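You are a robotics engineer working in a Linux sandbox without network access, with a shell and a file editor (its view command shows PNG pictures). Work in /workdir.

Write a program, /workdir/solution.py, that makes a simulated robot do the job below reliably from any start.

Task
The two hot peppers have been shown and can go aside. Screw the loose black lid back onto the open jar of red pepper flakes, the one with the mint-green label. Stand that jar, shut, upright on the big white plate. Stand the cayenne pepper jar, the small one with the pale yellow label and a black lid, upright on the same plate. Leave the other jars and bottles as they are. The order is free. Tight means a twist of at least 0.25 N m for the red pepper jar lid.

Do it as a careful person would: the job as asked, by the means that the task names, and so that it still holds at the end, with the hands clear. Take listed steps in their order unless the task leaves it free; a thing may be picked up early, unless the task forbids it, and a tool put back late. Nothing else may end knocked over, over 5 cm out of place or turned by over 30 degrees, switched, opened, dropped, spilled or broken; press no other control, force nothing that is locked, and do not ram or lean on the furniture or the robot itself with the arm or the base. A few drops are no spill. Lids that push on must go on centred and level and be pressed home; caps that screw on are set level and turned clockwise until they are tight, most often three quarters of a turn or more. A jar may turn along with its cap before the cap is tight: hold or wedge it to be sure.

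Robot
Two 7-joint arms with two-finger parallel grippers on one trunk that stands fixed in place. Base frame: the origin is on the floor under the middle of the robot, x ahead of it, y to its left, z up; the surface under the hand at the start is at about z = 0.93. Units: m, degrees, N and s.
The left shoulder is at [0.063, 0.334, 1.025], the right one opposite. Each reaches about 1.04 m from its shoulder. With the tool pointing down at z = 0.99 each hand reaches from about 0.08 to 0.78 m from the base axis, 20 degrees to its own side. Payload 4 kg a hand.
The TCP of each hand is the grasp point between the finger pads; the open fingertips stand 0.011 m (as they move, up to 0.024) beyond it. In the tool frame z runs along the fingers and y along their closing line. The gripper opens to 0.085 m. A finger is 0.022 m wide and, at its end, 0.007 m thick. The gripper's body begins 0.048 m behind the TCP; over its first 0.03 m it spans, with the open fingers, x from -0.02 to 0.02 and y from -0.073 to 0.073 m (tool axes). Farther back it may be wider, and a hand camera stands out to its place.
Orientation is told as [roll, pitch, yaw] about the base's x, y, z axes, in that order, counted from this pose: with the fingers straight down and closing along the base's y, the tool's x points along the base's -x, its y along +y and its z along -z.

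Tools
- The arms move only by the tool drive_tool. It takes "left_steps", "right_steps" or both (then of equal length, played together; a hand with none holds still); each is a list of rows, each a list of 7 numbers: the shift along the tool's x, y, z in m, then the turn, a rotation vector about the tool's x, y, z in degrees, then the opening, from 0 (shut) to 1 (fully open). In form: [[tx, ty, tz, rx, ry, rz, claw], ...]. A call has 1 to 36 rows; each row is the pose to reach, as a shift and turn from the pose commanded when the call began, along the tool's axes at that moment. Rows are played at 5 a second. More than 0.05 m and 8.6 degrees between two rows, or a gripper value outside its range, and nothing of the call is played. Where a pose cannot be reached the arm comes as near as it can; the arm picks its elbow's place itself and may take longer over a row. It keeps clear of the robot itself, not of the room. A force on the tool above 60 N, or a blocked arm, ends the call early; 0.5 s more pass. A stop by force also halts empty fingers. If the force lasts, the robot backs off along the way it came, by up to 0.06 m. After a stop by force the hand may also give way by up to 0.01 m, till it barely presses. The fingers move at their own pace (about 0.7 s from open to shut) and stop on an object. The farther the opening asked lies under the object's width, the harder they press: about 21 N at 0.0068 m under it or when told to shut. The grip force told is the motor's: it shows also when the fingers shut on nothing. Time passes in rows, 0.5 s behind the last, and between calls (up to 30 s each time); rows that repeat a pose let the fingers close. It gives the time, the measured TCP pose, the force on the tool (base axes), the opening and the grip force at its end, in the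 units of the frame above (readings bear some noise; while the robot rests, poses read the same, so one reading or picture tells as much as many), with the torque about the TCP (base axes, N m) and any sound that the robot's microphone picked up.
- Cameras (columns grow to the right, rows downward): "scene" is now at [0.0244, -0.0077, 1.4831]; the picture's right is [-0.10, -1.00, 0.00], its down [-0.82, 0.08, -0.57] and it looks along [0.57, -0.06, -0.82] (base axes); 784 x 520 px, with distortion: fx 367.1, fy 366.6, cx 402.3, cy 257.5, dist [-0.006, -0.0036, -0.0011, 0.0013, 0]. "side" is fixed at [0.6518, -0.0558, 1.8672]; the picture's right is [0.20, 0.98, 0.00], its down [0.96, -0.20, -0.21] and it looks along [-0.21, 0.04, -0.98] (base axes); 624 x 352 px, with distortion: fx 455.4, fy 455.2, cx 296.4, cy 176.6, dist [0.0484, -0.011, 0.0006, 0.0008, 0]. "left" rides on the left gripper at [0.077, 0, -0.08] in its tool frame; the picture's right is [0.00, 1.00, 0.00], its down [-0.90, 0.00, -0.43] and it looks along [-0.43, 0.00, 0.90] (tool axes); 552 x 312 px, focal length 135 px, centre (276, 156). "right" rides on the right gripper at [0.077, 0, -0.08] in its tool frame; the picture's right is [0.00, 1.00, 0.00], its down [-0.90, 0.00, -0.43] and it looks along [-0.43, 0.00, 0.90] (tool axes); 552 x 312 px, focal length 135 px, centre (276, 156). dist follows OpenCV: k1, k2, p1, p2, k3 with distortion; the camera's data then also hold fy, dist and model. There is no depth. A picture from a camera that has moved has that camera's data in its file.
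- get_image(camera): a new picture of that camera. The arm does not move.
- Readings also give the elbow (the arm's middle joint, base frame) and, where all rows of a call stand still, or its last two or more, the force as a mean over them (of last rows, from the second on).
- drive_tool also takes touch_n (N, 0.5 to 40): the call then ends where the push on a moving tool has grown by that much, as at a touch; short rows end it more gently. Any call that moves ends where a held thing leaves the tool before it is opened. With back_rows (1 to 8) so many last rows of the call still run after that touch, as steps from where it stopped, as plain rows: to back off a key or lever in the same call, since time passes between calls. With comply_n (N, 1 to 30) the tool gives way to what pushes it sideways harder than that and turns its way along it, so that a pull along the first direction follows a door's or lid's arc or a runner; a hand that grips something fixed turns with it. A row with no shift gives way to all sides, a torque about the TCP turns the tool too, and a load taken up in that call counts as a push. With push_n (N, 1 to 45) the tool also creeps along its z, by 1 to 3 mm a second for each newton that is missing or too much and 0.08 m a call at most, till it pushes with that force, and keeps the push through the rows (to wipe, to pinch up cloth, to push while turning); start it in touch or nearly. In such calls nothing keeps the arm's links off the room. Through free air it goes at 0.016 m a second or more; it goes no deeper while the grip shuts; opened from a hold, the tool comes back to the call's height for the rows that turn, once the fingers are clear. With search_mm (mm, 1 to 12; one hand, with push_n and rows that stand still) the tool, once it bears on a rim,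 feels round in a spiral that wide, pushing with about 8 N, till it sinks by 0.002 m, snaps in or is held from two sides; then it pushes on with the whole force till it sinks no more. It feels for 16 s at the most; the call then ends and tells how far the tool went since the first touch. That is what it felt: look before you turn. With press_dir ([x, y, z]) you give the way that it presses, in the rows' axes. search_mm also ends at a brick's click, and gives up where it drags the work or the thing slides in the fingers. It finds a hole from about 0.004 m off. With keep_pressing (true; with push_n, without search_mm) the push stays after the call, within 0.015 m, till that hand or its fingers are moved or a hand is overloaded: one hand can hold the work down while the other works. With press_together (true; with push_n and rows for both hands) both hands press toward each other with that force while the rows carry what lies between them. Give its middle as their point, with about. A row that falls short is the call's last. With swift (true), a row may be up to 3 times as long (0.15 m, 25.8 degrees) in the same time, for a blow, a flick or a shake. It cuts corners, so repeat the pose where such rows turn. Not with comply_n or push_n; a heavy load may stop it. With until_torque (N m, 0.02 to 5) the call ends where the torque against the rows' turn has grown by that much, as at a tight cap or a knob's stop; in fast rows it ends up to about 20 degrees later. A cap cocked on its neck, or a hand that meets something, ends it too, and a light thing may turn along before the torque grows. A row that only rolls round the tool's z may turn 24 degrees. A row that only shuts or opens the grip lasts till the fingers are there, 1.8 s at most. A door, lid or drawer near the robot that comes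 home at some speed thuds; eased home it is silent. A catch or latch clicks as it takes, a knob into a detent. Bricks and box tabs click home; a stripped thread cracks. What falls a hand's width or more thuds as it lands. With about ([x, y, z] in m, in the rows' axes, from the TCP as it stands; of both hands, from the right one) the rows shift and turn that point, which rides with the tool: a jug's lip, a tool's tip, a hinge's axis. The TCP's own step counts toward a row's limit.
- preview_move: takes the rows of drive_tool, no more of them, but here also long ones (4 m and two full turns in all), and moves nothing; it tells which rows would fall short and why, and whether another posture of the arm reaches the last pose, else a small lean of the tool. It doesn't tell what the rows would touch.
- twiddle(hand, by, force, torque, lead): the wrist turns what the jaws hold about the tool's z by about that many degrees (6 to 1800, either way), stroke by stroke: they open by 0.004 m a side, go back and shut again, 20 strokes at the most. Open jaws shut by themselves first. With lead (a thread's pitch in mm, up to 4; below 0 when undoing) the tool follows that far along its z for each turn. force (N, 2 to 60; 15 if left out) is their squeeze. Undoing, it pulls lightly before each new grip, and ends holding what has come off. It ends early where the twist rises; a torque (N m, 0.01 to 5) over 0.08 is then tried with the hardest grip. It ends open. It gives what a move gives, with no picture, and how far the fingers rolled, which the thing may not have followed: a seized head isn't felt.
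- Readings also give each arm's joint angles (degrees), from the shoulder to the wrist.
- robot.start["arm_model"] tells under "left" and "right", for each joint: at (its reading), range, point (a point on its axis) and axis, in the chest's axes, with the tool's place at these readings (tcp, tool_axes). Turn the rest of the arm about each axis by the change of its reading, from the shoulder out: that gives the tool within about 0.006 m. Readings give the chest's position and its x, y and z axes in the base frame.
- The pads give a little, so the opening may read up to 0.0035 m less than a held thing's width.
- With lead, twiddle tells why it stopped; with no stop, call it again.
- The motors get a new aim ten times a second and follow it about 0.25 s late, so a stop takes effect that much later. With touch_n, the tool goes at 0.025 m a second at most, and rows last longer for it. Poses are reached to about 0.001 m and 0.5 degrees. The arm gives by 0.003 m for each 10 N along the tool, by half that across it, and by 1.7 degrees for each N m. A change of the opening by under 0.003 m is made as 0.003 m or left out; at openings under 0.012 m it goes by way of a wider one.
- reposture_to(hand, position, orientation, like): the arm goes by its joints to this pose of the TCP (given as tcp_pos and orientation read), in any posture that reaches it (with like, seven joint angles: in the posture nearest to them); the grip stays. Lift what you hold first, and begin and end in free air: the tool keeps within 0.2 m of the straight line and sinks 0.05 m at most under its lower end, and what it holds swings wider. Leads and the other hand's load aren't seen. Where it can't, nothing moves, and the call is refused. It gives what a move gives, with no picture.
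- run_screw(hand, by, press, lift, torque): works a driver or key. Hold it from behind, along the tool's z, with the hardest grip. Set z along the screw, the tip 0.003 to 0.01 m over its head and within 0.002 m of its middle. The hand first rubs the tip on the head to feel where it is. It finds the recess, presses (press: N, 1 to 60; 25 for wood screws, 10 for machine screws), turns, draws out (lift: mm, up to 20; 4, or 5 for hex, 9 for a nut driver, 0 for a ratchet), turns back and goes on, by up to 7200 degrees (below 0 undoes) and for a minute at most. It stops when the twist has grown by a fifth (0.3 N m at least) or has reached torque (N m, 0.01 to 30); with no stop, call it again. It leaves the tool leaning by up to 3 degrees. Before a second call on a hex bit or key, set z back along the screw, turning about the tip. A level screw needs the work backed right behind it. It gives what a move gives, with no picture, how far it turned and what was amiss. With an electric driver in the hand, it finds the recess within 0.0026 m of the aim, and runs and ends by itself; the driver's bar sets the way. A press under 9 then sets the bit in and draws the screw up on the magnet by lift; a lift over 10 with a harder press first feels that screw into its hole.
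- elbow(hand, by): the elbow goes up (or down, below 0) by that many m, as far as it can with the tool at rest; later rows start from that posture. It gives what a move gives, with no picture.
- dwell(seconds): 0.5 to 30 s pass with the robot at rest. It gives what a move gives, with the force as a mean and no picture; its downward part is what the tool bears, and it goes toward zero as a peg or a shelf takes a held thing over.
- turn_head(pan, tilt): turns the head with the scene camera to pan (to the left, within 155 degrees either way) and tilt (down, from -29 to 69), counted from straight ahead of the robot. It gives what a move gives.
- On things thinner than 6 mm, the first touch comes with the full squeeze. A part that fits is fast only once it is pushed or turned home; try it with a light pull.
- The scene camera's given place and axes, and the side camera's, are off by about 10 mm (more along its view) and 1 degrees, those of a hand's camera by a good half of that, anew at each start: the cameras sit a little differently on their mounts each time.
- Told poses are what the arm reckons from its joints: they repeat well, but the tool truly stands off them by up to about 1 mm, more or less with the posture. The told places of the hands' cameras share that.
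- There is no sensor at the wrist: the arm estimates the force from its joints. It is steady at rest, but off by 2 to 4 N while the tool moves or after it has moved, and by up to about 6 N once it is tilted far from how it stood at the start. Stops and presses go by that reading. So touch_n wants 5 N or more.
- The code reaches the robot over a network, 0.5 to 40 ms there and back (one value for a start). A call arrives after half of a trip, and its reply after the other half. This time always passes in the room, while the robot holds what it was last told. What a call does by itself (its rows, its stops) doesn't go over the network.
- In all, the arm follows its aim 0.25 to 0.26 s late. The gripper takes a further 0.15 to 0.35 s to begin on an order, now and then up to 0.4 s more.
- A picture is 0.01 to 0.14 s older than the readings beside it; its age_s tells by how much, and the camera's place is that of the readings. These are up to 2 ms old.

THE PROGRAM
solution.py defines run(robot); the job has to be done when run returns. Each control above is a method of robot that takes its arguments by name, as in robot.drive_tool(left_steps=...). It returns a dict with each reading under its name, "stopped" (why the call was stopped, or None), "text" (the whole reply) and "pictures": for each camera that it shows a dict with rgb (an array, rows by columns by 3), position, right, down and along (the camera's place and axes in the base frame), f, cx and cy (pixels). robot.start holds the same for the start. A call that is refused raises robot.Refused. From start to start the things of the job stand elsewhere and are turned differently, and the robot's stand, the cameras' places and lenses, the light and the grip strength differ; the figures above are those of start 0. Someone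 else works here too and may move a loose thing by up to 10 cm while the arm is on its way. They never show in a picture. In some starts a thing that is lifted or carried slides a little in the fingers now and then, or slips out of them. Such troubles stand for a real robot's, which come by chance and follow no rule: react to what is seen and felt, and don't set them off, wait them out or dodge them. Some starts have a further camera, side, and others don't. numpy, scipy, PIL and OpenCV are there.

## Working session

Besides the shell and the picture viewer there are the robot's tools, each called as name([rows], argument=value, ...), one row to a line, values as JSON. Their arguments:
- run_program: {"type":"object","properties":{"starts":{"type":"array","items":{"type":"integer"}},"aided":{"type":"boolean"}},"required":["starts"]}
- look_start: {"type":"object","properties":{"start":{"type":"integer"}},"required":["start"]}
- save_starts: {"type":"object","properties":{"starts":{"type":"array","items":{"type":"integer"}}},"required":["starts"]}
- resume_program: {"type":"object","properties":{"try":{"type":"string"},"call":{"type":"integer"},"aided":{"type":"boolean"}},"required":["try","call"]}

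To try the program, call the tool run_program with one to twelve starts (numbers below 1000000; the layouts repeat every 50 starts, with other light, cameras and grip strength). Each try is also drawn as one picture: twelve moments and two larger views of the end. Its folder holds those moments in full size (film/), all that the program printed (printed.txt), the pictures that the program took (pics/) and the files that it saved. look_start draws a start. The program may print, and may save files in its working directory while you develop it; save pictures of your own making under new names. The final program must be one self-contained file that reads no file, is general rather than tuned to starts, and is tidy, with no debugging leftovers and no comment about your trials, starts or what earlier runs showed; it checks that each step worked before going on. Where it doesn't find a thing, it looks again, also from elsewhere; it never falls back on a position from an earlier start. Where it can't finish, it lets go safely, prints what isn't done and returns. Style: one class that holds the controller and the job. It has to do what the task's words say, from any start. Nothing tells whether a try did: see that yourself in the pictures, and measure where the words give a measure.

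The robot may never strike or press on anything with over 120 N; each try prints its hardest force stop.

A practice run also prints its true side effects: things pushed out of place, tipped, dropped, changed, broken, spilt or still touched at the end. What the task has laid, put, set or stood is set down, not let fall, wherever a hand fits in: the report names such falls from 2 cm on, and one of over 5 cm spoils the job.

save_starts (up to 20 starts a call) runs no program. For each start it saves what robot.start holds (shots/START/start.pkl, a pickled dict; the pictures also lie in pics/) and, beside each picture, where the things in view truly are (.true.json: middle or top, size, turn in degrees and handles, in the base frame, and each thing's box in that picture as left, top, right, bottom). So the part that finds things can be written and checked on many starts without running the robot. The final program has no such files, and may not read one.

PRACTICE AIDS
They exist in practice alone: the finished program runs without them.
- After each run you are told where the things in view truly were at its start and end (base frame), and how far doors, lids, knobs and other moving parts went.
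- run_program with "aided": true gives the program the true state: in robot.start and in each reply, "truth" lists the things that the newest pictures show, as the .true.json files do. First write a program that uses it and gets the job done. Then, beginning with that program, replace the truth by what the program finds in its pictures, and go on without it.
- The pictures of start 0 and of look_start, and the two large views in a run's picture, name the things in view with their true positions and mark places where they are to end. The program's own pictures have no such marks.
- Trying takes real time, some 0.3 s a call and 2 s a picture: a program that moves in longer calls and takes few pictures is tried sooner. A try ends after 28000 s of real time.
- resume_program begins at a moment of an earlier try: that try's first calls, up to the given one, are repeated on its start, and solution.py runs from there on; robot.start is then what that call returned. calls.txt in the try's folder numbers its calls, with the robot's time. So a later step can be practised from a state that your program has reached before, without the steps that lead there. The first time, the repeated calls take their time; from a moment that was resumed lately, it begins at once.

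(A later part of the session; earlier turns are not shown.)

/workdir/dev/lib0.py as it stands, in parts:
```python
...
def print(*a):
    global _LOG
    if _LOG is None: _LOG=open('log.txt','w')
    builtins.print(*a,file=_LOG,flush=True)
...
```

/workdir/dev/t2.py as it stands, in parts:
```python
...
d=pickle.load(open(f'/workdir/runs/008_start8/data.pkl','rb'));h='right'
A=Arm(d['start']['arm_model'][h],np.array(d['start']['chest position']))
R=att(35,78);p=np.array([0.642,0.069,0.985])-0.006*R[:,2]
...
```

```bash
cd /workdir
mkdir -p src; cat > src/a_base.py <<'E'
"""Cap the red pepper jar, then stand it and the cayenne jar on the plate."""
import itertools

import cv2
import numpy as np
from scipy import ndimage, optimize
from scipy.spatial.transform import Rotation

HANDS = ("left", "right")
SIDE = {"left": 1, "right": -1}
OTHER = {"left": "right", "right": "left"}
UP = np.array([0.0, 0.0, 1.0])
FINGERS_DOWN = np.diag([-1.0, 1.0, -1.0])
FULL_OPENING = 0.085

# Sizes in metres; heights count from what the thing stands on.
COUNTER = 0.93
TALLEST = 0.29
JAR_RADIUS, JAR_HEIGHT, SHUT_HEIGHT = 0.024, 0.103, 0.107
LID_RADIUS, LID_HEIGHT = 0.0245, 0.016
PLATE_RADIUS, PLATE_HEIGHT, PLATE_FLOOR, PLATE_WELL = 0.134, 0.025, 0.009, 0.07

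# The mapped part of the counter.
CORNER = np.array([0.15, -0.75])
EXTENT = np.array([1.0, 1.5])
FINE, CELL = 0.0025, 0.005


def turn(axis, degrees):
    """Rotation matrix about a unit axis."""
    return Rotation.from_rotvec(np.asarray(axis, float) * degrees, degrees=True).as_matrix()


def grid(step, height=0.0):
    """Points of the mapped area at a height over the counter, indexed by x and y."""
    x, y = (CORNER[i] + step * (np.arange(round(EXTENT[i] / step)) + 0.5) for i in (0, 1))
    x, y = np.meshgrid(x, y, indexing="ij")
    return np.stack([x, y, np.full_like(x, COUNTER + height)], -1).astype(np.float32)


def disc(radius):
    """Round structuring element, the radius given in cells."""
    n = int(radius)
    return (np.hypot(*np.mgrid[-n:n + 1, -n:n + 1]) <= radius + 0.01).astype(np.uint8)


def tip_reach(width):
    """How far the fingertips stand beyond the TCP at an opening."""
    return np.sqrt(0.057 ** 2 - (width / 2 - 0.005) ** 2) - 0.032


def hand_boxes(width):
    """The hand as boxes (x, y and z range in the tool frame), the fingers first."""
    gap, tip = width / 2, tip_reach(width)
    finger = [((-0.011, 0.011), (gap, gap + 0.008), (tip - 0.038, tip)),
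              ((-0.015, 0.015), (gap, gap + 0.018), (tip - 0.046, tip - 0.033)),
              ((-0.019, 0.019), (gap - 0.008, gap + 0.032), (tip - 0.066, tip - 0.043)),
              ((-0.02, 0.02), (0.012, 0.058 + 0.36 * gap), (-0.11, -0.048))]
    fingers = finger + [(x, (-y[1], -y[0]), z) for x, y, z in finger]
    return fingers + [((-0.02, 0.02), (-0.03, 0.03), (-0.09, -0.052)),
                      ((-0.036, 0.036), (-0.036, 0.036), (-0.27, -0.09)),
                      ((-0.053, -0.03), (-0.016, 0.016), (-0.135, -0.085)),
                      ((0.035, 0.097), (-0.014, 0.014), (-0.125, -0.075)),
                      ((0.035, 0.075), (-0.046, 0.046), (-0.18, -0.138))]
E
cat > src/b_view.py <<'E'


class View:
    """One picture with its camera; `mount` is that camera's shift and turn off its told place."""

    def __init__(self, camera, picture, mount, width=None):
        self.camera, self.mount = camera, mount
        self.rgb = np.asarray(picture["rgb"], np.float32)
        self.grey = self.rgb.mean(2)
        self.told_place = np.asarray(picture["position"], float)
        self.told_axes = np.array([picture[k] for k in ("right", "down", "along")], float).T
        self.focal = np.array([picture["f"], picture.get("fy", picture["f"])])
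        self.centre = np.array([picture["cx"], picture["cy"]]) - 0.5
        self.dist = picture.get("dist")
        self.clear = np.ones(self.grey.shape, np.float32)
        self.cues = {}
        if width is not None:
            self.hide_fingers(width)

    def frame(self):
        """The camera's corrected place and axes."""
        return (self.told_place + self.told_axes @ self.mount[:3],
                self.told_axes @ Rotation.from_rotvec(self.mount[3:]).as_matrix())

    def project(self, points):
        """Pixels of points; those behind the camera land outside the picture."""
        place, axes = self.frame()
        local = (points - place.astype(points.dtype)) @ axes.astype(points.dtype)
        depth = np.maximum(local[..., 2], 1e-4)
        x, y = local[..., 0] / depth, local[..., 1] / depth
        if self.dist is not None:
            k1, k2, p1, p2, k3 = map(float, self.dist)
            x, y = np.clip(x, -2, 2), np.clip(y, -2, 2)
            r = x * x + y * y
            k = 1 + r * (k1 + r * (k2 + r * k3))
            x, y = (x * k + 2 * p1 * x * y + p2 * (r + 2 * x * x),
                    y * k + 2 * p2 * x * y + p1 * (r + 2 * y * y))
        return (np.stack([x, y], -1) * self.focal + self.centre).astype(points.dtype)

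    def hit(self, pixels, level):
        """Where the rays through pixels meet the level plane at that z."""
        place, axes = self.frame()
        flat = (pixels - self.centre) / self.focal
        if self.dist is not None:
            flat = cv2.undistortPoints(flat[:, None], np.eye(3), np.asarray(self.dist, float))[:, 0]
        rays = np.c_[flat, np.ones(len(flat))] @ axes.T
        return place + rays * ((level - place[2]) / rays[:, 2])[:, None]

    def sample(self, image, points):
        """Values of an image at points (two or more axes of them), and whether each is in view."""
        pixels = np.clip(self.project(points), -9, 9999).astype(np.float32)
        flat = pixels.reshape(len(pixels), -1, 2)
        values = cv2.remap(image, flat, None, cv2.INTER_LINEAR)
        seen = cv2.remap(self.clear, flat, None, cv2.INTER_LINEAR) > 0.99
        return values.reshape(pixels.shape[:-1] + image.shape[2:]), seen.reshape(pixels.shape[:-1])

    def hide(self, pixels):
        """Mark the hull of these pixels as covered."""
        hull = cv2.convexHull(np.clip(pixels, -5000, 5000).round().astype(np.int32))
        cv2.fillConvexPoly(self.clear, hull, 0)
        cv2.polylines(self.clear, [hull], True, 0, 3)

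    def hide_fingers(self, width):
        """Mask what the hand's own fingers and palm cover."""
        axes = np.array([[0, 1, 0], [-0.903, 0, -0.43], [-0.43, 0, 0.903]]).T
        for box in hand_boxes(width)[:9]:
            local = (np.array(list(itertools.product(*box))) - [0.077, 0, -0.08]) @ axes
            self.hide(local[:, :2] / np.maximum(local[:, 2:], 1e-3) * self.focal + self.centre)

    def plan_view(self):
        """The picture laid onto the counter: its fine texture, and where that is sharp enough."""
        points = grid(FINE)
        grey, seen = self.sample(self.grey, points)
        offset = np.linalg.norm(points - self.frame()[0].astype(np.float32), axis=-1)
        depth = (points - self.frame()[0]) @ self.frame()[1][:, 2]
        blur = depth ** 2 / (self.frame()[0][2] - COUNTER) / self.focal[0]
        seen &= (blur < 0.011) & (offset < 1.3)
        grey = np.log(cv2.GaussianBlur(grey, (0, 0), 0.9) + 25)
        return grey - cv2.GaussianBlur(grey, (0, 0), 4), seen


def calibrate(views, mounts):
    """Adjust the cameras' mounts till the counter's speckles coincide in all views."""
    names = sorted({view.camera for view in views})
    spread = np.concatenate([np.repeat([0.012, 0.018] if name == "scene" else [0.006, 0.01], 3)
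                             for name in names])
    points = grid(FINE)
    half = 14
    for reach in (12, 3):
        plans = [view.plan_view() for view in views]
        pairs = []
        margin = half + reach
        for i, j in itertools.product(*(range(margin, n - margin, 24) for n in points.shape[:2])):
            wide = np.s_[i - margin:i + margin + 1, j - margin:j + margin + 1]
            patch = np.s_[i - half:i + half + 1, j - half:j + half + 1]
            seeing = [k for k, (_, seen) in enumerate(plans) if seen[patch].all()]
            for a, b in zip(seeing * 2, seeing[1:] + seeing[:1] + seeing[len(seeing) // 2:]):
                match = cv2.matchTemplate(plans[b][0][wide], plans[a][0][patch], cv2.TM_CCOEFF_NORMED)
                u, v = np.unravel_index(match.argmax(), match.shape)
                if a != b and match[u, v] > 0.65 and 0 < min(u, v) and max(u, v) < 2 * reach:
                    shift = [(m[0] - m[2]) / (2 * (m[0] - 2 * m[1] + m[2]) - 1e-9)
                             for m in (match[u - 1:u + 2, v], match[u, v - 1:v + 2])]
                    found = points[i, j] + FINE * np.r_[u - reach + shift[0], v - reach + shift[1], 0]
                    pairs.append((a, b, points[i, j], found))
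        if len(pairs) < 50:
            return False
        owner = np.array([pair[:2] for pair in pairs])
        spots = np.array([pair[2:] for pair in pairs], float)
        pixels = [view.project(spots[owner == k]) for k, view in enumerate(views)]

        def misfit(values):
            for name, mount in zip(names, (values * spread).reshape(-1, 6)):
                mounts[name][:] = mount
            for k, view in enumerate(views):
                if len(pixels[k]):
                    spots[owner == k] = view.hit(pixels[k], COUNTER)
            return np.r_[(spots[:, 0, :2] - spots[:, 1, :2]).ravel() / 0.001, values]

        first = np.concatenate([mounts[name] for name in names]) / spread
        misfit(optimize.least_squares(misfit, first, loss="soft_l1", max_nfev=25).x)
    return True
E
cat > dev/load.py <<'E'
import pickle,json,glob,sys,time,os
import numpy as np
def src(*names):
    g={}
    for n in sorted(glob.glob('/workdir/src/*.py')):
        if not names or os.path.basename(n)[0] in names: exec(compile(open(n).read(),n,'exec'),g)
    return g
def truth(s):
    T={}
    for f in glob.glob(f'/workdir/shots/{s%50}/pics/*.true.json'):
        for t in json.load(open(f))['things']: T[t['name']]=t
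    return T
def views(g,run,skip=()):
    d=pickle.load(open(f'/workdir/runs/{run}/data.pkl','rb'))
    M={c:np.zeros(6) for c in ('left','right','scene')}
    V=[g['View'](v['cam'],v,M[v['cam']],v['state'].get(v['cam']+'_width')) for i,v in enumerate(d['views']) if v['cam']!='side' and i not in skip]
    return V,M,d
E
cat > dev/t3.py <<'E'
from load import *
import cv2
g=src('a','b');np.set_printoptions(precision=2,suppress=True,linewidth=150)
for run in ('006_start0','006_start9','006_start18','006_start33'):
    V,M,d=views(g,run)
    t=time.time();print(g['calibrate'](V,M),time.time()-t)
    for c in M:print(c,M[c][:3]*1000,np.degrees(M[c][3:]))
    if run=='006_start18':
        P=g['grid'](0.0025);S=[v.sample(v.rgb,P)[0] for v in V];K=[v.plan_view()[1] for v in V]
        A=np.where(np.array(K)[...,None],np.array(S),np.nan)
        med=np.nan_to_num(np.nanmedian(A,0))
        a=V[5].rgb*(0.6+0.4*V[5].clear[...,None])+(1-V[5].clear[...,None])*[60,0,0]
        o=np.zeros((400,1152,3));o[:,:600]=med[::-1,::-1];o[:312,600:]=a
        cv2.imwrite('/workdir/pics/v.png',cv2.resize(o[...,::-1],None,fx=1.4,fy=1.4))
E
cd dev && python3 -W ignore t3.py
```

```text
True 6.39009165763855
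left [-2.79  2.11  8.04] [-0.45 -0.24  0.18]
right [-5.3  -3.25  6.98] [0.38 0.6  0.07]
scene [ 1.81 -0.18  6.75] [-0.44  0.39  0.34]
True 6.117720603942871
left [ 2.99  3.33 -4.09] [-0.37 -0.39 -0.32]
right [-5.62 -0.56 -7.98] [-0.73 -0.36  0.24]
scene [-3.29 -2.81  8.94] [ 0.04 -0.43  0.41]
True 6.190599679946899
left [ 0.8  -3.56 11.81] [-0.16 -0.49  0.3 ]
right [-2.32 -6.2  14.82] [-0.07 -0.03 -0.92]
scene [-10.1   -6.42  -8.9 ] [-0.37  0.83  0.85]
True 6.2148847579956055
left [-2.3   2.38  5.55] [ 0.04  0.01 -0.21]
right [-1.75  1.21 -8.62] [-0.1   0.08  0.33]
scene [12.43  1.44 -1.45] [ 1.13 -1.25  0.78][ WARN:0@21.886] global loadsave.cpp:1063 imwrite_ Unsupported depth image for selected encoder is fallbacked to CV_8U.
```

View /workdir/pics/v.png

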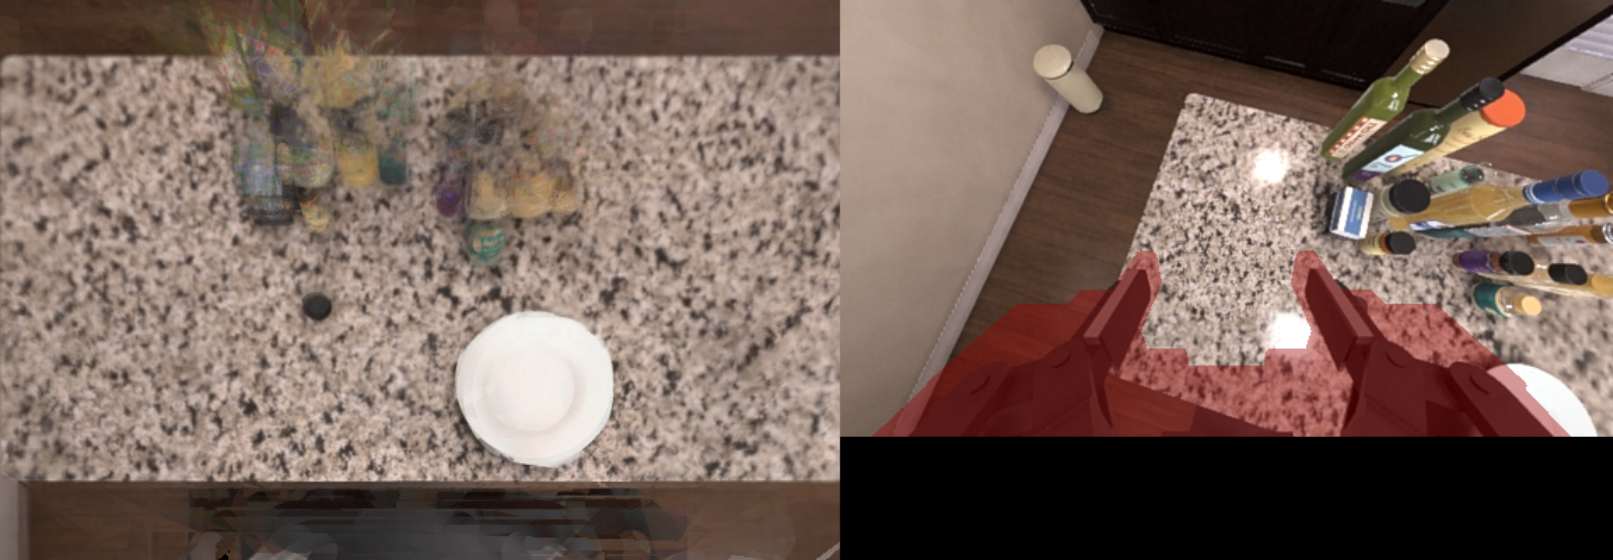

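```bash
cd /workdir && ls -la . src dev runs | head -100
```

```text
.:
total 48
drwxr-xr-x  8 agent agent 4096 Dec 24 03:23 .
drwxr-xr-x 22 root  root  4096 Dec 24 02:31 ..
drwxr-xr-x  2 agent agent 4096 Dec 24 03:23 dev
drwxr-xr-x  2 agent agent 4096 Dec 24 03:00 pics
drwxr-xr-x 22 agent agent 4096 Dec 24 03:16 runs
drwxr-xr-x 58 agent agent 4096 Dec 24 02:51 shots
-rw-r--r--  1 agent agent 5989 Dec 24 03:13 solution.py
drwxr-xr-x  2 agent agent 4096 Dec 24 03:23 src
drwxr-xr-x  3 agent agent 4096 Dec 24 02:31 start0
-rw-r--r--  1 agent agent  648 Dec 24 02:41 tab.py

dev:
total 56
drwxr-xr-x 2 agent agent 4096 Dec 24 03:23 .
drwxr-xr-x 8 agent agent 4096 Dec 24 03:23 ..
-rw-r--r-- 1 agent agent  955 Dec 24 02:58 e1.py
-rw-r--r-- 1 agent agent  410 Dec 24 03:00 e2.py
-rw-r--r-- 1 agent agent 2278 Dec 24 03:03 e3.py
-rw-r--r-- 1 agent agent 2942 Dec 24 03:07 e4.py
-rw-r--r-- 1 agent agent 1549 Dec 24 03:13 e5.py
-rw-r--r-- 1 agent agent 1253 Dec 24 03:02 geo.py
-rw-r--r-- 1 agent agent 4440 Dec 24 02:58 lib0.py
-rw-r--r-- 1 agent agent  718 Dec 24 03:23 load.py
-rw-r--r-- 1 agent agent  858 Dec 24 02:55 t1.py
-rw-r--r-- 1 agent agent 1407 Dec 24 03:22 t2.py
-rw-r--r-- 1 agent agent  787 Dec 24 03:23 t3.py

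runs:
total 88
drwxr-xr-x 22 agent agent 4096 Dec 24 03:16 .
drwxr-xr-x  8 agent agent 4096 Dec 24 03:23 ..
drwxr-xr-x  4 agent agent 4096 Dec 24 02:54 004_start0
drwxr-xr-x  4 agent agent 4096 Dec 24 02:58 005_start0
drwxr-xr-x  4 agent agent 4096 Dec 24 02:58 005_start18
drwxr-xr-x  4 agent agent 4096 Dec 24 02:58 005_start33
drwxr-xr-x  4 agent agent 4096 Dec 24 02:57 005_start9
drwxr-xr-x  4 agent agent 4096 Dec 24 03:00 006_start0
drwxr-xr-x  4 agent agent 4096 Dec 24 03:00 006_start18
drwxr-xr-x  4 agent agent 4096 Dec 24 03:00 006_start33
drwxr-xr-x  4 agent agent 4096 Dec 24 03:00 006_start9
drwxr-xr-x  4 agent agent 4096 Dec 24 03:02 007_start8
drwxr-xr-x  4 agent agent 4096 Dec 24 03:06 008_start8
drwxr-xr-x  4 agent agent 4096 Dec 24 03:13 009_start8
drwxr-xr-x  4 agent agent 4096 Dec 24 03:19 010_start104
drwxr-xr-x  4 agent agent 4096 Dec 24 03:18 010_start113
drwxr-xr-x  4 agent agent 4096 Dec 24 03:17 010_start13
drwxr-xr-x  4 agent agent 4096 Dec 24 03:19 010_start31
drwxr-xr-x  4 agent agent 4096 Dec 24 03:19 010_start4
drwxr-xr-x  4 agent agent 4096 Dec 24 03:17 010_start54
drwxr-xr-x  4 agent agent 4096 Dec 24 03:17 010_start63
drwxr-xr-x  4 agent agent 4096 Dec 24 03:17 010_start81

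src:
total 20
drwxr-xr-x 2 agent agent 4096 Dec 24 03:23 .
drwxr-xr-x 8 agent agent 4096 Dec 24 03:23 ..
-rw-r--r-- 1 agent agent 2565 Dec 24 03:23 a_base.py
-rw-r--r-- 1 agent agent 6385 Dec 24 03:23 b_view.py
```

```bash
cd /workdir && cat src/a_base.py src/b_view.py dev/load.py dev/t3.py
```

```text
"""Cap the red pepper jar, then stand it and the cayenne jar on the plate."""
import itertools

import cv2
import numpy as np
from scipy import ndimage, optimize
from scipy.spatial.transform import Rotation

HANDS = ("left", "right")
SIDE = {"left": 1, "right": -1}
OTHER = {"left": "right", "right": "left"}
UP = np.array([0.0, 0.0, 1.0])
FINGERS_DOWN = np.diag([-1.0, 1.0, -1.0])
FULL_OPENING = 0.085

# Sizes in metres; heights count from what the thing stands on.
COUNTER = 0.93
TALLEST = 0.29
JAR_RADIUS, JAR_HEIGHT, SHUT_HEIGHT = 0.024, 0.103, 0.107
LID_RADIUS, LID_HEIGHT = 0.0245, 0.016
PLATE_RADIUS, PLATE_HEIGHT, PLATE_FLOOR, PLATE_WELL = 0.134, 0.025, 0.009, 0.07

# The mapped part of the counter.
CORNER = np.array([0.15, -0.75])
EXTENT = np.array([1.0, 1.5])
FINE, CELL = 0.0025, 0.005


def turn(axis, degrees):
    """Rotation matrix about a unit axis."""
    return Rotation.from_rotvec(np.asarray(axis, float) * degrees, degrees=True).as_matrix()


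def grid(step, height=0.0):
    """Points of the mapped area at a height over the counter, indexed by x and y."""
    x, y = (CORNER[i] + step * (np.arange(round(EXTENT[i] / step)) + 0.5) for i in (0, 1))
    x, y = np.meshgrid(x, y, indexing="ij")
    return np.stack([x, y, np.full_like(x, COUNTER + height)], -1).astype(np.float32)


def disc(radius):
    """Round structuring element, the radius given in cells."""
    n = int(radius)
    return (np.hypot(*np.mgrid[-n:n + 1, -n:n + 1]) <= radius + 0.01).astype(np.uint8)


def tip_reach(width):
    """How far the fingertips stand beyond the TCP at an opening."""
    return np.sqrt(0.057 ** 2 - (width / 2 - 0.005) ** 2) - 0.032


def hand_boxes(width):
    """The hand as boxes (x, y and z range in the tool frame), the fingers first."""
    gap, tip = width / 2, tip_reach(width)
    finger = [((-0.011, 0.011), (gap, gap + 0.008), (tip - 0.038, tip)),
              ((-0.015, 0.015), (gap, gap + 0.018), (tip - 0.046, tip - 0.033)),
              ((-0.019, 0.019), (gap - 0.008, gap + 0.032), (tip - 0.066, tip - 0.043)),
              ((-0.02, 0.02), (0.012, 0.058 + 0.36 * gap), (-0.11, -0.048))]
    fingers = finger + [(x, (-y[1], -y[0]), z) for x, y, z in finger]
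    return fingers + [((-0.02, 0.02), (-0.03, 0.03), (-0.09, -0.052)),
                      ((-0.036, 0.036), (-0.036, 0.036), (-0.27, -0.09)),
                      ((-0.053, -0.03), (-0.016, 0.016), (-0.135, -0.085)),
                      ((0.035, 0.097), (-0.014, 0.014), (-0.125, -0.075)),
                      ((0.035, 0.075), (-0.046, 0.046), (-0.18, -0.138))]


class View:
    """One picture with its camera; `mount` is that camera's shift and turn off its told place."""

    def __init__(self, camera, picture, mount, width=None):
        self.camera, self.mount = camera, mount
        self.rgb = np.asarray(picture["rgb"], np.float32)
        self.grey = self.rgb.mean(2)
        self.told_place = np.asarray(picture["position"], float)
        self.told_axes = np.array([picture[k] for k in ("right", "down", "along")], float).T
        self.focal = np.array([picture["f"], picture.get("fy", picture["f"])])
        self.centre = np.array([picture["cx"], picture["cy"]]) - 0.5
        self.dist = picture.get("dist")
        self.clear = np.ones(self.grey.shape, np.float32)
        self.cues = {}
        if width is not None:
            self.hide_fingers(width)

    def frame(self):
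        """The camera's corrected place and axes."""
        return (self.told_place + self.told_axes @ self.mount[:3],
                self.told_axes @ Rotation.from_rotvec(self.mount[3:]).as_matrix())

    def project(self, points):
        """Pixels of points; those behind the camera land outside the picture."""
        place, axes = self.frame()
        local = (points - place.astype(points.dtype)) @ axes.astype(points.dtype)
        depth = np.maximum(local[..., 2], 1e-4)
        x, y = local[..., 0] / depth, local[..., 1] / depth
        if self.dist is not None:
            k1, k2, p1, p2, k3 = map(float, self.dist)
            x, y = np.clip(x, -2, 2), np.clip(y, -2, 2)
            r = x * x + y * y
            x, y = (x * k + 2 * p1 * x * y + p2 * (r + 2 * x * x),
                    y * k + 2 * p2 * x * y + p1 * (r + 2 * y * y))
        return (np.stack([x, y], -1) * self.focal + self.centre).astype(points.dtype)

    def hit(self, pixels, level):
        """Where the rays through pixels meet the level plane at that z."""
        place, axes = self.frame()
        flat = (pixels - self.centre) / self.focal
        if self.dist is not None:
            flat = cv2.undistortPoints(flat[:, None], np.eye(3), np.asarray(self.dist, float))[:, 0]
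        rays = np.c_[flat, np.ones(len(flat))] @ axes.T
        return place + rays * ((level - place[2]) / rays[:, 2])[:, None]

    def sample(self, image, points):
        """Values of an image at points (two or more axes of them), and whether each is in view."""
        pixels = np.clip(self.project(points), -9, 9999).astype(np.float32)
        flat = pixels.reshape(len(pixels), -1, 2)
        values = cv2.remap(image, flat, None, cv2.INTER_LINEAR)
        seen = cv2.remap(self.clear, flat, None, cv2.INTER_LINEAR) > 0.99
        return values.reshape(pixels.shape[:-1] + image.shape[2:]), seen.reshape(pixels.shape[:-1])

    def hide(self, pixels):
        """Mark the hull of these pixels as covered."""
        hull = cv2.convexHull(np.clip(pixels, -5000, 5000).round().astype(np.int32))
        cv2.fillConvexPoly(self.clear, hull, 0)
        cv2.polylines(self.clear, [hull], True, 0, 3)

    def hide_fingers(self, width):
        """Mask what the hand's own fingers and palm cover."""
        axes = np.array([[0, 1, 0], [-0.903, 0, -0.43], [-0.43, 0, 0.903]]).T
        for box in hand_boxes(width)[:9]:
            local = (np.array(list(itertools.product(*box))) - [0.077, 0, -0.08]) @ axes
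            self.hide(local[:, :2] / np.maximum(local[:, 2:], 1e-3) * self.focal + self.centre)

    def plan_view(self):
        """The picture laid onto the counter: its fine texture, and where that is sharp enough."""
        points = grid(FINE)
        grey, seen = self.sample(self.grey, points)
        offset = np.linalg.norm(points - self.frame()[0].astype(np.float32), axis=-1)
        depth = (points - self.frame()[0]) @ self.frame()[1][:, 2]
        blur = depth ** 2 / (self.frame()[0][2] - COUNTER) / self.focal[0]
        seen &= (blur < 0.011) & (offset < 1.3)
        grey = np.log(cv2.GaussianBlur(grey, (0, 0), 0.9) + 25)
        return grey - cv2.GaussianBlur(grey, (0, 0), 4), seen


def calibrate(views, mounts):
    """Adjust the cameras' mounts till the counter's speckles coincide in all views."""
    names = sorted({view.camera for view in views})
    spread = np.concatenate([np.repeat([0.012, 0.018] if name == "scene" else [0.006, 0.01], 3)
                             for name in names])
    points = grid(FINE)
    half = 14
    for reach in (12, 3):
        plans = [view.plan_view() for view in views]
        pairs = []
        margin = half + reach
        for i, j in itertools.product(*(range(margin, n - margin, 24) for n in points.shape[:2])):
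            wide = np.s_[i - margin:i + margin + 1, j - margin:j + margin + 1]
            patch = np.s_[i - half:i + half + 1, j - half:j + half + 1]
            seeing = [k for k, (_, seen) in enumerate(plans) if seen[patch].all()]
            for a, b in zip(seeing * 2, seeing[1:] + seeing[:1] + seeing[len(seeing) // 2:]):
                match = cv2.matchTemplate(plans[b][0][wide], plans[a][0][patch], cv2.TM_CCOEFF_NORMED)
                u, v = np.unravel_index(match.argmax(), match.shape)
                if a != b and match[u, v] > 0.65 and 0 < min(u, v) and max(u, v) < 2 * reach:
                    shift = [(m[0] - m[2]) / (2 * (m[0] - 2 * m[1] + m[2]) - 1e-9)
                             for m in (match[u - 1:u + 2, v], match[u, v - 1:v + 2])]
                    found = points[i, j] + FINE * np.r_[u - reach + shift[0], v - reach + shift[1], 0]
                    pairs.append((a, b, points[i, j], found))
        if len(pairs) < 50:
            return False
        owner = np.array([pair[:2] for pair in pairs])
        spots = np.array([pair[2:] for pair in pairs], float)
        pixels = [view.project(spots[owner == k]) for k, view in enumerate(views)]

        def misfit(values):
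            for name, mount in zip(names, (values * spread).reshape(-1, 6)):
                mounts[name][:] = mount
            for k, view in enumerate(views):
                if len(pixels[k]):
                    spots[owner == k] = view.hit(pixels[k], COUNTER)
            return np.r_[(spots[:, 0, :2] - spots[:, 1, :2]).ravel() / 0.001, values]

        first = np.concatenate([mounts[name] for name in names]) / spread
        misfit(optimize.least_squares(misfit, first, loss="soft_l1", max_nfev=25).x)
    return True
import pickle,json,glob,sys,time,os
import numpy as np
def src(*names):
    g={}
    for n in sorted(glob.glob('/workdir/src/*.py')):
        if not names or os.path.basename(n)[0] in names: exec(compile(open(n).read(),n,'exec'),g)
    return g
def truth(s):
    T={}
    for f in glob.glob(f'/workdir/shots/{s%50}/pics/*.true.json'):
        for t in json.load(open(f))['things']: T[t['name']]=t
    return T
def views(g,run,skip=()):
    d=pickle.load(open(f'/workdir/runs/{run}/data.pkl','rb'))
    M={c:np.zeros(6) for c in ('left','right','scene')}
    V=[g['View'](v['cam'],v,M[v['cam']],v['state'].get(v['cam']+'_width')) for i,v in enumerate(d['views']) if v['cam']!='side' and i not in skip]
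    return V,M,d
from load import *
import cv2
g=src('a','b');np.set_printoptions(precision=2,suppress=True,linewidth=150)
for run in ('006_start0','006_start9','006_start18','006_start33'):
    V,M,d=views(g,run)
    t=time.time();print(g['calibrate'](V,M),time.time()-t)
    for c in M:print(c,M[c][:3]*1000,np.degrees(M[c][3:]))
    if run=='006_start18':
        P=g['grid'](0.0025);S=[v.sample(v.rgb,P)[0] for v in V];K=[v.plan_view()[1] for v in V]
        A=np.where(np.array(K)[...,None],np.array(S),np.nan)
        med=np.nan_to_num(np.nanmedian(A,0))
        a=V[5].rgb*(0.6+0.4*V[5].clear[...,None])+(1-V[5].clear[...,None])*[60,0,0]
        o=np.zeros((400,1152,3));o[:,:600]=med[::-1,::-1];o[:312,600:]=a
        cv2.imwrite('/workdir/pics/v.png',cv2.resize(o[...,::-1],None,fx=1.4,fy=1.4))
```

```bash
cd /workdir && cat dev/lib0.py dev/e1.py dev/e4.py
```

```text
import time, pickle, numpy as np, cv2
from scipy.spatial.transform import Rotation as Rot
import builtins
_LOG=None
def print(*a):
    global _LOG
    if _LOG is None: _LOG=open('log.txt','w')
    builtins.print(*a,file=_LOG,flush=True)
R0=np.diag([-1.,1.,-1.])
HANDS=('left','right')
def rpy2R(o): return Rot.from_euler('xyz',o,degrees=True).as_matrix()@R0
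def R2rpy(R): return Rot.from_matrix(R@R0).as_euler('xyz',degrees=True)
def att(az,tilt,roll=0):
    a,t=np.radians([az,tilt])
    z=np.array([np.sin(t)*np.cos(a),np.sin(t)*np.sin(a),-np.cos(t)]);x=np.array([np.cos(t)*np.cos(a),np.cos(t)*np.sin(a),np.sin(t)])
    return np.stack([x,np.cross(z,x),z],1)@Rot.from_euler('z',roll,degrees=True).as_matrix()
class Arm:
    def __init__(s,m,chest):
        s.at=np.radians(m['at']);s.rng=np.radians(m['range']);s.pt=np.array(m['point'])+chest;s.ax=np.array(m['axis']);s.ax/=np.linalg.norm(s.ax,axis=1)[:,None]
        s.tcp=np.array(m['tcp'])+chest;s.R=Rot.from_matrix(np.array(m['tool_axes']).T).as_matrix()
    def fk(s,q):
        R=np.eye(3);t=np.zeros(3);P=[];A=[]
        for i in range(7):
            P.append(R@s.pt[i]+t);A.append(R@s.ax[i])
            Ri=Rot.from_rotvec(s.ax[i]*(q[i]-s.at[i])).as_matrix()
            t=t+R@(s.pt[i]-Ri@s.pt[i]);R=R@Ri
        return R@s.tcp+t,R@s.R,np.array(P),np.array(A)
    def ik(s,q,p,R,n=12):
        q=q.copy()
        for _ in range(n):
            p0,Rc,P,A=s.fk(q)
            e=np.r_[p-p0,0.3*Rot.from_matrix(R@Rc.T).as_rotvec()]
            if np.linalg.norm(e)<2e-4:break
            J=np.vstack([np.cross(A,p0-P).T,0.3*A.T])
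            dq=J.T@np.linalg.solve(J@J.T+1e-4*np.eye(6),e)
            q=np.clip(q+dq*min(1,0.3/np.abs(dq).max()),s.rng[:,0],s.rng[:,1])
        return q,np.linalg.norm(e)
class Bot:
    def __init__(s,robot):
        s.r=robot;s.last=robot.start;s.log=[];s.views=[]
        s.cmd={h:s.pose(h) for h in HANDS};s.claw={h:min(1,s.last[h+'_width']/0.085) for h in HANDS}
        for c,p in (robot.start.get('pictures') or {}).items(): s.keep(c,p)
    def pose(s,h): return np.array(s.last[h+'_tcp_pos']),rpy2R(s.last[h+'_orientation'])
    def keep(s,c,p):
        v=dict(p);v['cam']=c;v['state']={k:x for k,x in s.last.items() if k not in('pictures','text','arm_model')};s.views.append(v);return v
    def look(s,c):
        r=s.r.get_image(camera=c);s.truth=r.get('truth');return s.keep(c,r['pictures'][c])
    def take(s,r):
        s.last=r;s.log.append({k:x for k,x in r.items() if k not in('pictures','truth')})
        ex=[l for l in r['text'].split('\n') if not l.startswith(('left_','right_','chest','head','time','left joints','right joints'))]
        if ex or r['stopped']: print('   !',r['time'],r['stopped'],ex)
        return r
    def move(s,step=0.045,turn=8.0,hold=0,claw=None,kw=None,**goals):
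        tr={}
        for h,g in goals.items():
            pts=[s.cmd[h]]+(g if isinstance(g,list) else [g]);seq=[]
            for (p0,Ra),(p1,Rb) in zip(pts,pts[1:]):
                p1=np.array(p1,float);p0=np.array(p0,float);rv=Rot.from_matrix(Ra.T@Rb).as_rotvec()
                n=int(max(1,np.ceil(np.linalg.norm(p1-p0)/step),np.ceil(np.degrees(np.linalg.norm(rv))/turn)))
                seq+=[(p0+(p1-p0)*k/n,Ra@Rot.from_rotvec(rv*k/n).as_matrix()) for k in range(1,n+1)]
            tr[h]=seq
            if claw is not None: s.claw[h]=claw
        n=max(map(len,tr.values()))+hold
        for h in tr: tr[h]+=[tr[h][-1]]*(n-len(tr[h]))
        for a in range(0,n,36):
            args={}
            for h in tr:
                p0,Ra=s.cmd[h]
                args[h+'_steps']=[[*map(float,Ra.T@(p-p0)),*map(float,Rot.from_matrix(Ra.T@R).as_rotvec(degrees=True)),float(s.claw[h])] for p,R in tr[h][a:a+36]]
            r=s.take(s.r.drive_tool(**args,**(kw or {})))
            for h in tr:
                s.cmd[h]=tr[h][a:a+36][-1]
                if r['stopped'] or 'out of reach' in r['text'] or kw: s.cmd[h]=s.pose(h)
            if r['stopped']:break
        return r
    def grip(s,h,w,hold=4): return s.move(claw=w/0.085,hold=hold,**{h:s.cmd[h]})
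    def say(s,h,tag=''):
        r=s.last;print(tag,r['time'],h,r[h+'_tcp_pos'],r[h+'_orientation'],'F',r[h+'_contact_force'],'T',r[h+'_wrist_torque'],'w',r[h+'_width'],'g',r[h+'_grasp_force'],'q',r[h+'_joint angles'])
    def save(s,name='data.pkl'):
        pickle.dump(dict(views=s.views,log=s.log,start={k:v for k,v in s.r.start.items() if k!='pictures'}),open(name,'wb'))
def run(robot):
    b=Bot(robot)
    b.move(**{h:(np.r_[b.cmd[h][0][:2],max(1.245,b.cmd[h][0][2])],b.cmd[h][1]) for h in HANDS})
    for h in HANDS: b.say(h,'up')
    S={'left':1,'right':-1}
    g={}
    for h in HANDS:
        p=b.cmd[h][0];e=np.array([0.42,S[h]*0.5,1.33])
        g[h]=[(np.r_[p[:2],1.28],att(0,15,150*S[h])),(p*0.4+e*0.6+[0,0,0.02],att(0,25,80*S[h])),(e,att(S[h]*10,30,0))]
    b.move(**g)
    for h in HANDS: b.say(h,'park')
    b.take(robot.turn_head(pan=0,tilt=42)); b.look('scene')
    for h in HANDS:
        s=S[h];home=b.cmd[h]
        b.look(h)
        for x,y,t,roll in [(0.62,0.5,35,0),(0.82,0.42,50,0),(0.86,0.22,55,0),(0.84,0.02,58,0),(0.64,0.04,40,0),(0.66,0.27,35,30),(0.44,0.02,30,-40),(0.42,0.25,25,40)]:
            p=np.array([x,s*y,1.32]);az=np.degrees(np.arctan2(p[1]-s*0.334,p[0]-0.063))
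            b.move(**{h:(p,att(az,t,roll*s))});b.say(h);b.look(h)
        b.move(**{h:home})
    b.look('scene')
    b.save()
def tr(b,cam='scene'):
    b.look(cam);T={t['name']:t for t in b.truth}
    print('      truth',[(T[n]['centre'],T[n]['yaw'],T[n]['tilt']) for n in ('red pepper jar','red pepper jar lid') if n in T])
    return T
def run(robot):
    b=Bot(robot);T={t['name']:t for t in robot.start['truth']}
    jar=np.array(T['red pepper jar']['centre']);lid=np.array(T['red pepper jar lid']['centre'])
    S={'left':1,'right':-1};g={}
    for h in HANDS:
        p=b.cmd[h][0];e=np.array([0.42,S[h]*0.35,1.2])
        g[h]=[(p*0.4+e*0.6,att(0,15,80*S[h])),(e,att(0,30,0))]
    b.move(**g)
    R=att(35,75);p=np.r_[jar[:2],0.985]-0.006*R[:,2]
    b.move(right=[(p-0.1*R[:,2]+[0,0,0.1],R),(p-0.08*R[:,2],R)])
    b.move(step=0.02,right=(p,R));b.grip('right',0.0);b.say('right','grip');T=tr(b,'right')
    J=np.array(T['red pepper jar']['centre'])
    L=att(-30,0);q=np.r_[lid[:2],0.954]
    b.move(left=(q+[0,0,0.1],L));b.move(step=0.02,claw=0.8,left=(q,L));b.grip('left',0);b.say('left','lid')
    W=np.array([0.52,0.07,0.985]);p2=W-0.006*R[:,2]
    b.move(left=(q+[0,0,0.16],L))
    b.move(step=0.02,right=[(p+[0,0,0.01],R),(p2+[0,0,0.01],R)]);b.say('right')
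    b.move(step=0.002,kw=dict(touch_n=5),right=(p2-[0,0,0.004],R));b.say('right','down');T=tr(b,'right')
    J=np.array(T['red pepper jar']['centre'])
    L=att(80,0)
    b.move(step=0.03,left=[(np.r_[J[:2],1.11],L),(np.r_[J[:2],1.07],L)]);b.say('left');tr(b,'left')
    for off in ([0.002,0],[0.003,0],[0.005,0],[0,0.002],[0,0.0035],[0,0]):
        P=np.r_[J[:2]+off,1.065]
        b.move(left=(P,L));b.move(left=(P+(P-b.pose('left')[0]),L));b.cmd['left']=(P,L)
        b.move(step=0.002,kw=dict(touch_n=6),left=(np.r_[P[:2],1.04],L));b.say('left','touch %s'%off);tr(b,'left')
        if off!=[0,0]:b.move(left=(np.r_[P[:2],1.065],L))
    for k in range(7):
        z=b.pose('left')[0][2]
        r=b.move(turn=6,kw=dict(push_n=6,until_torque=0.35),left=(b.cmd['left'][0],att(-10,0)));b.say('left','turn');b.say('right','       ')
        if k==0:print(r['text'])
        tr(b,'left')
        if r['stopped']:break
        P=b.pose('left')[0]
        b.grip('left',0.062);b.say('left','open');b.cmd['left']=b.pose('left');b.move(left=(P,att(80,0)));b.grip('left',0);b.say('left','regrip')
    def meas(tag):
        r=b.take(robot.dwell(seconds=0.6));print(tag,'yaw',r['left_orientation'][2],r['right_orientation'][2],'Tz',r['left_wrist_torque'][2],r['right_wrist_torque'][2],'Fz',r['left_contact_force'][2])
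    meas('loaded');b.grip('left',0.062);meas('open');P=b.pose('left')[0];b.cmd['left']=b.pose('left');b.move(left=(P,att(70,0)));meas('open');b.grip('left',0);meas('shut');tr(b,'left')
    for a in range(2,60,2):
        b.move(left=(P,att(70-a,0)));meas('a%d'%a)
        if a%8==0:tr(b,'left')
    b.grip('left',0.062);meas('open');tr(b,'left');b.grip('left',0);meas('shut')
    for a in range(56,30,-2):
        b.move(left=(P,att(70-a,0)));meas('a%d'%a)
    tr(b,'left')
    b.save()
```

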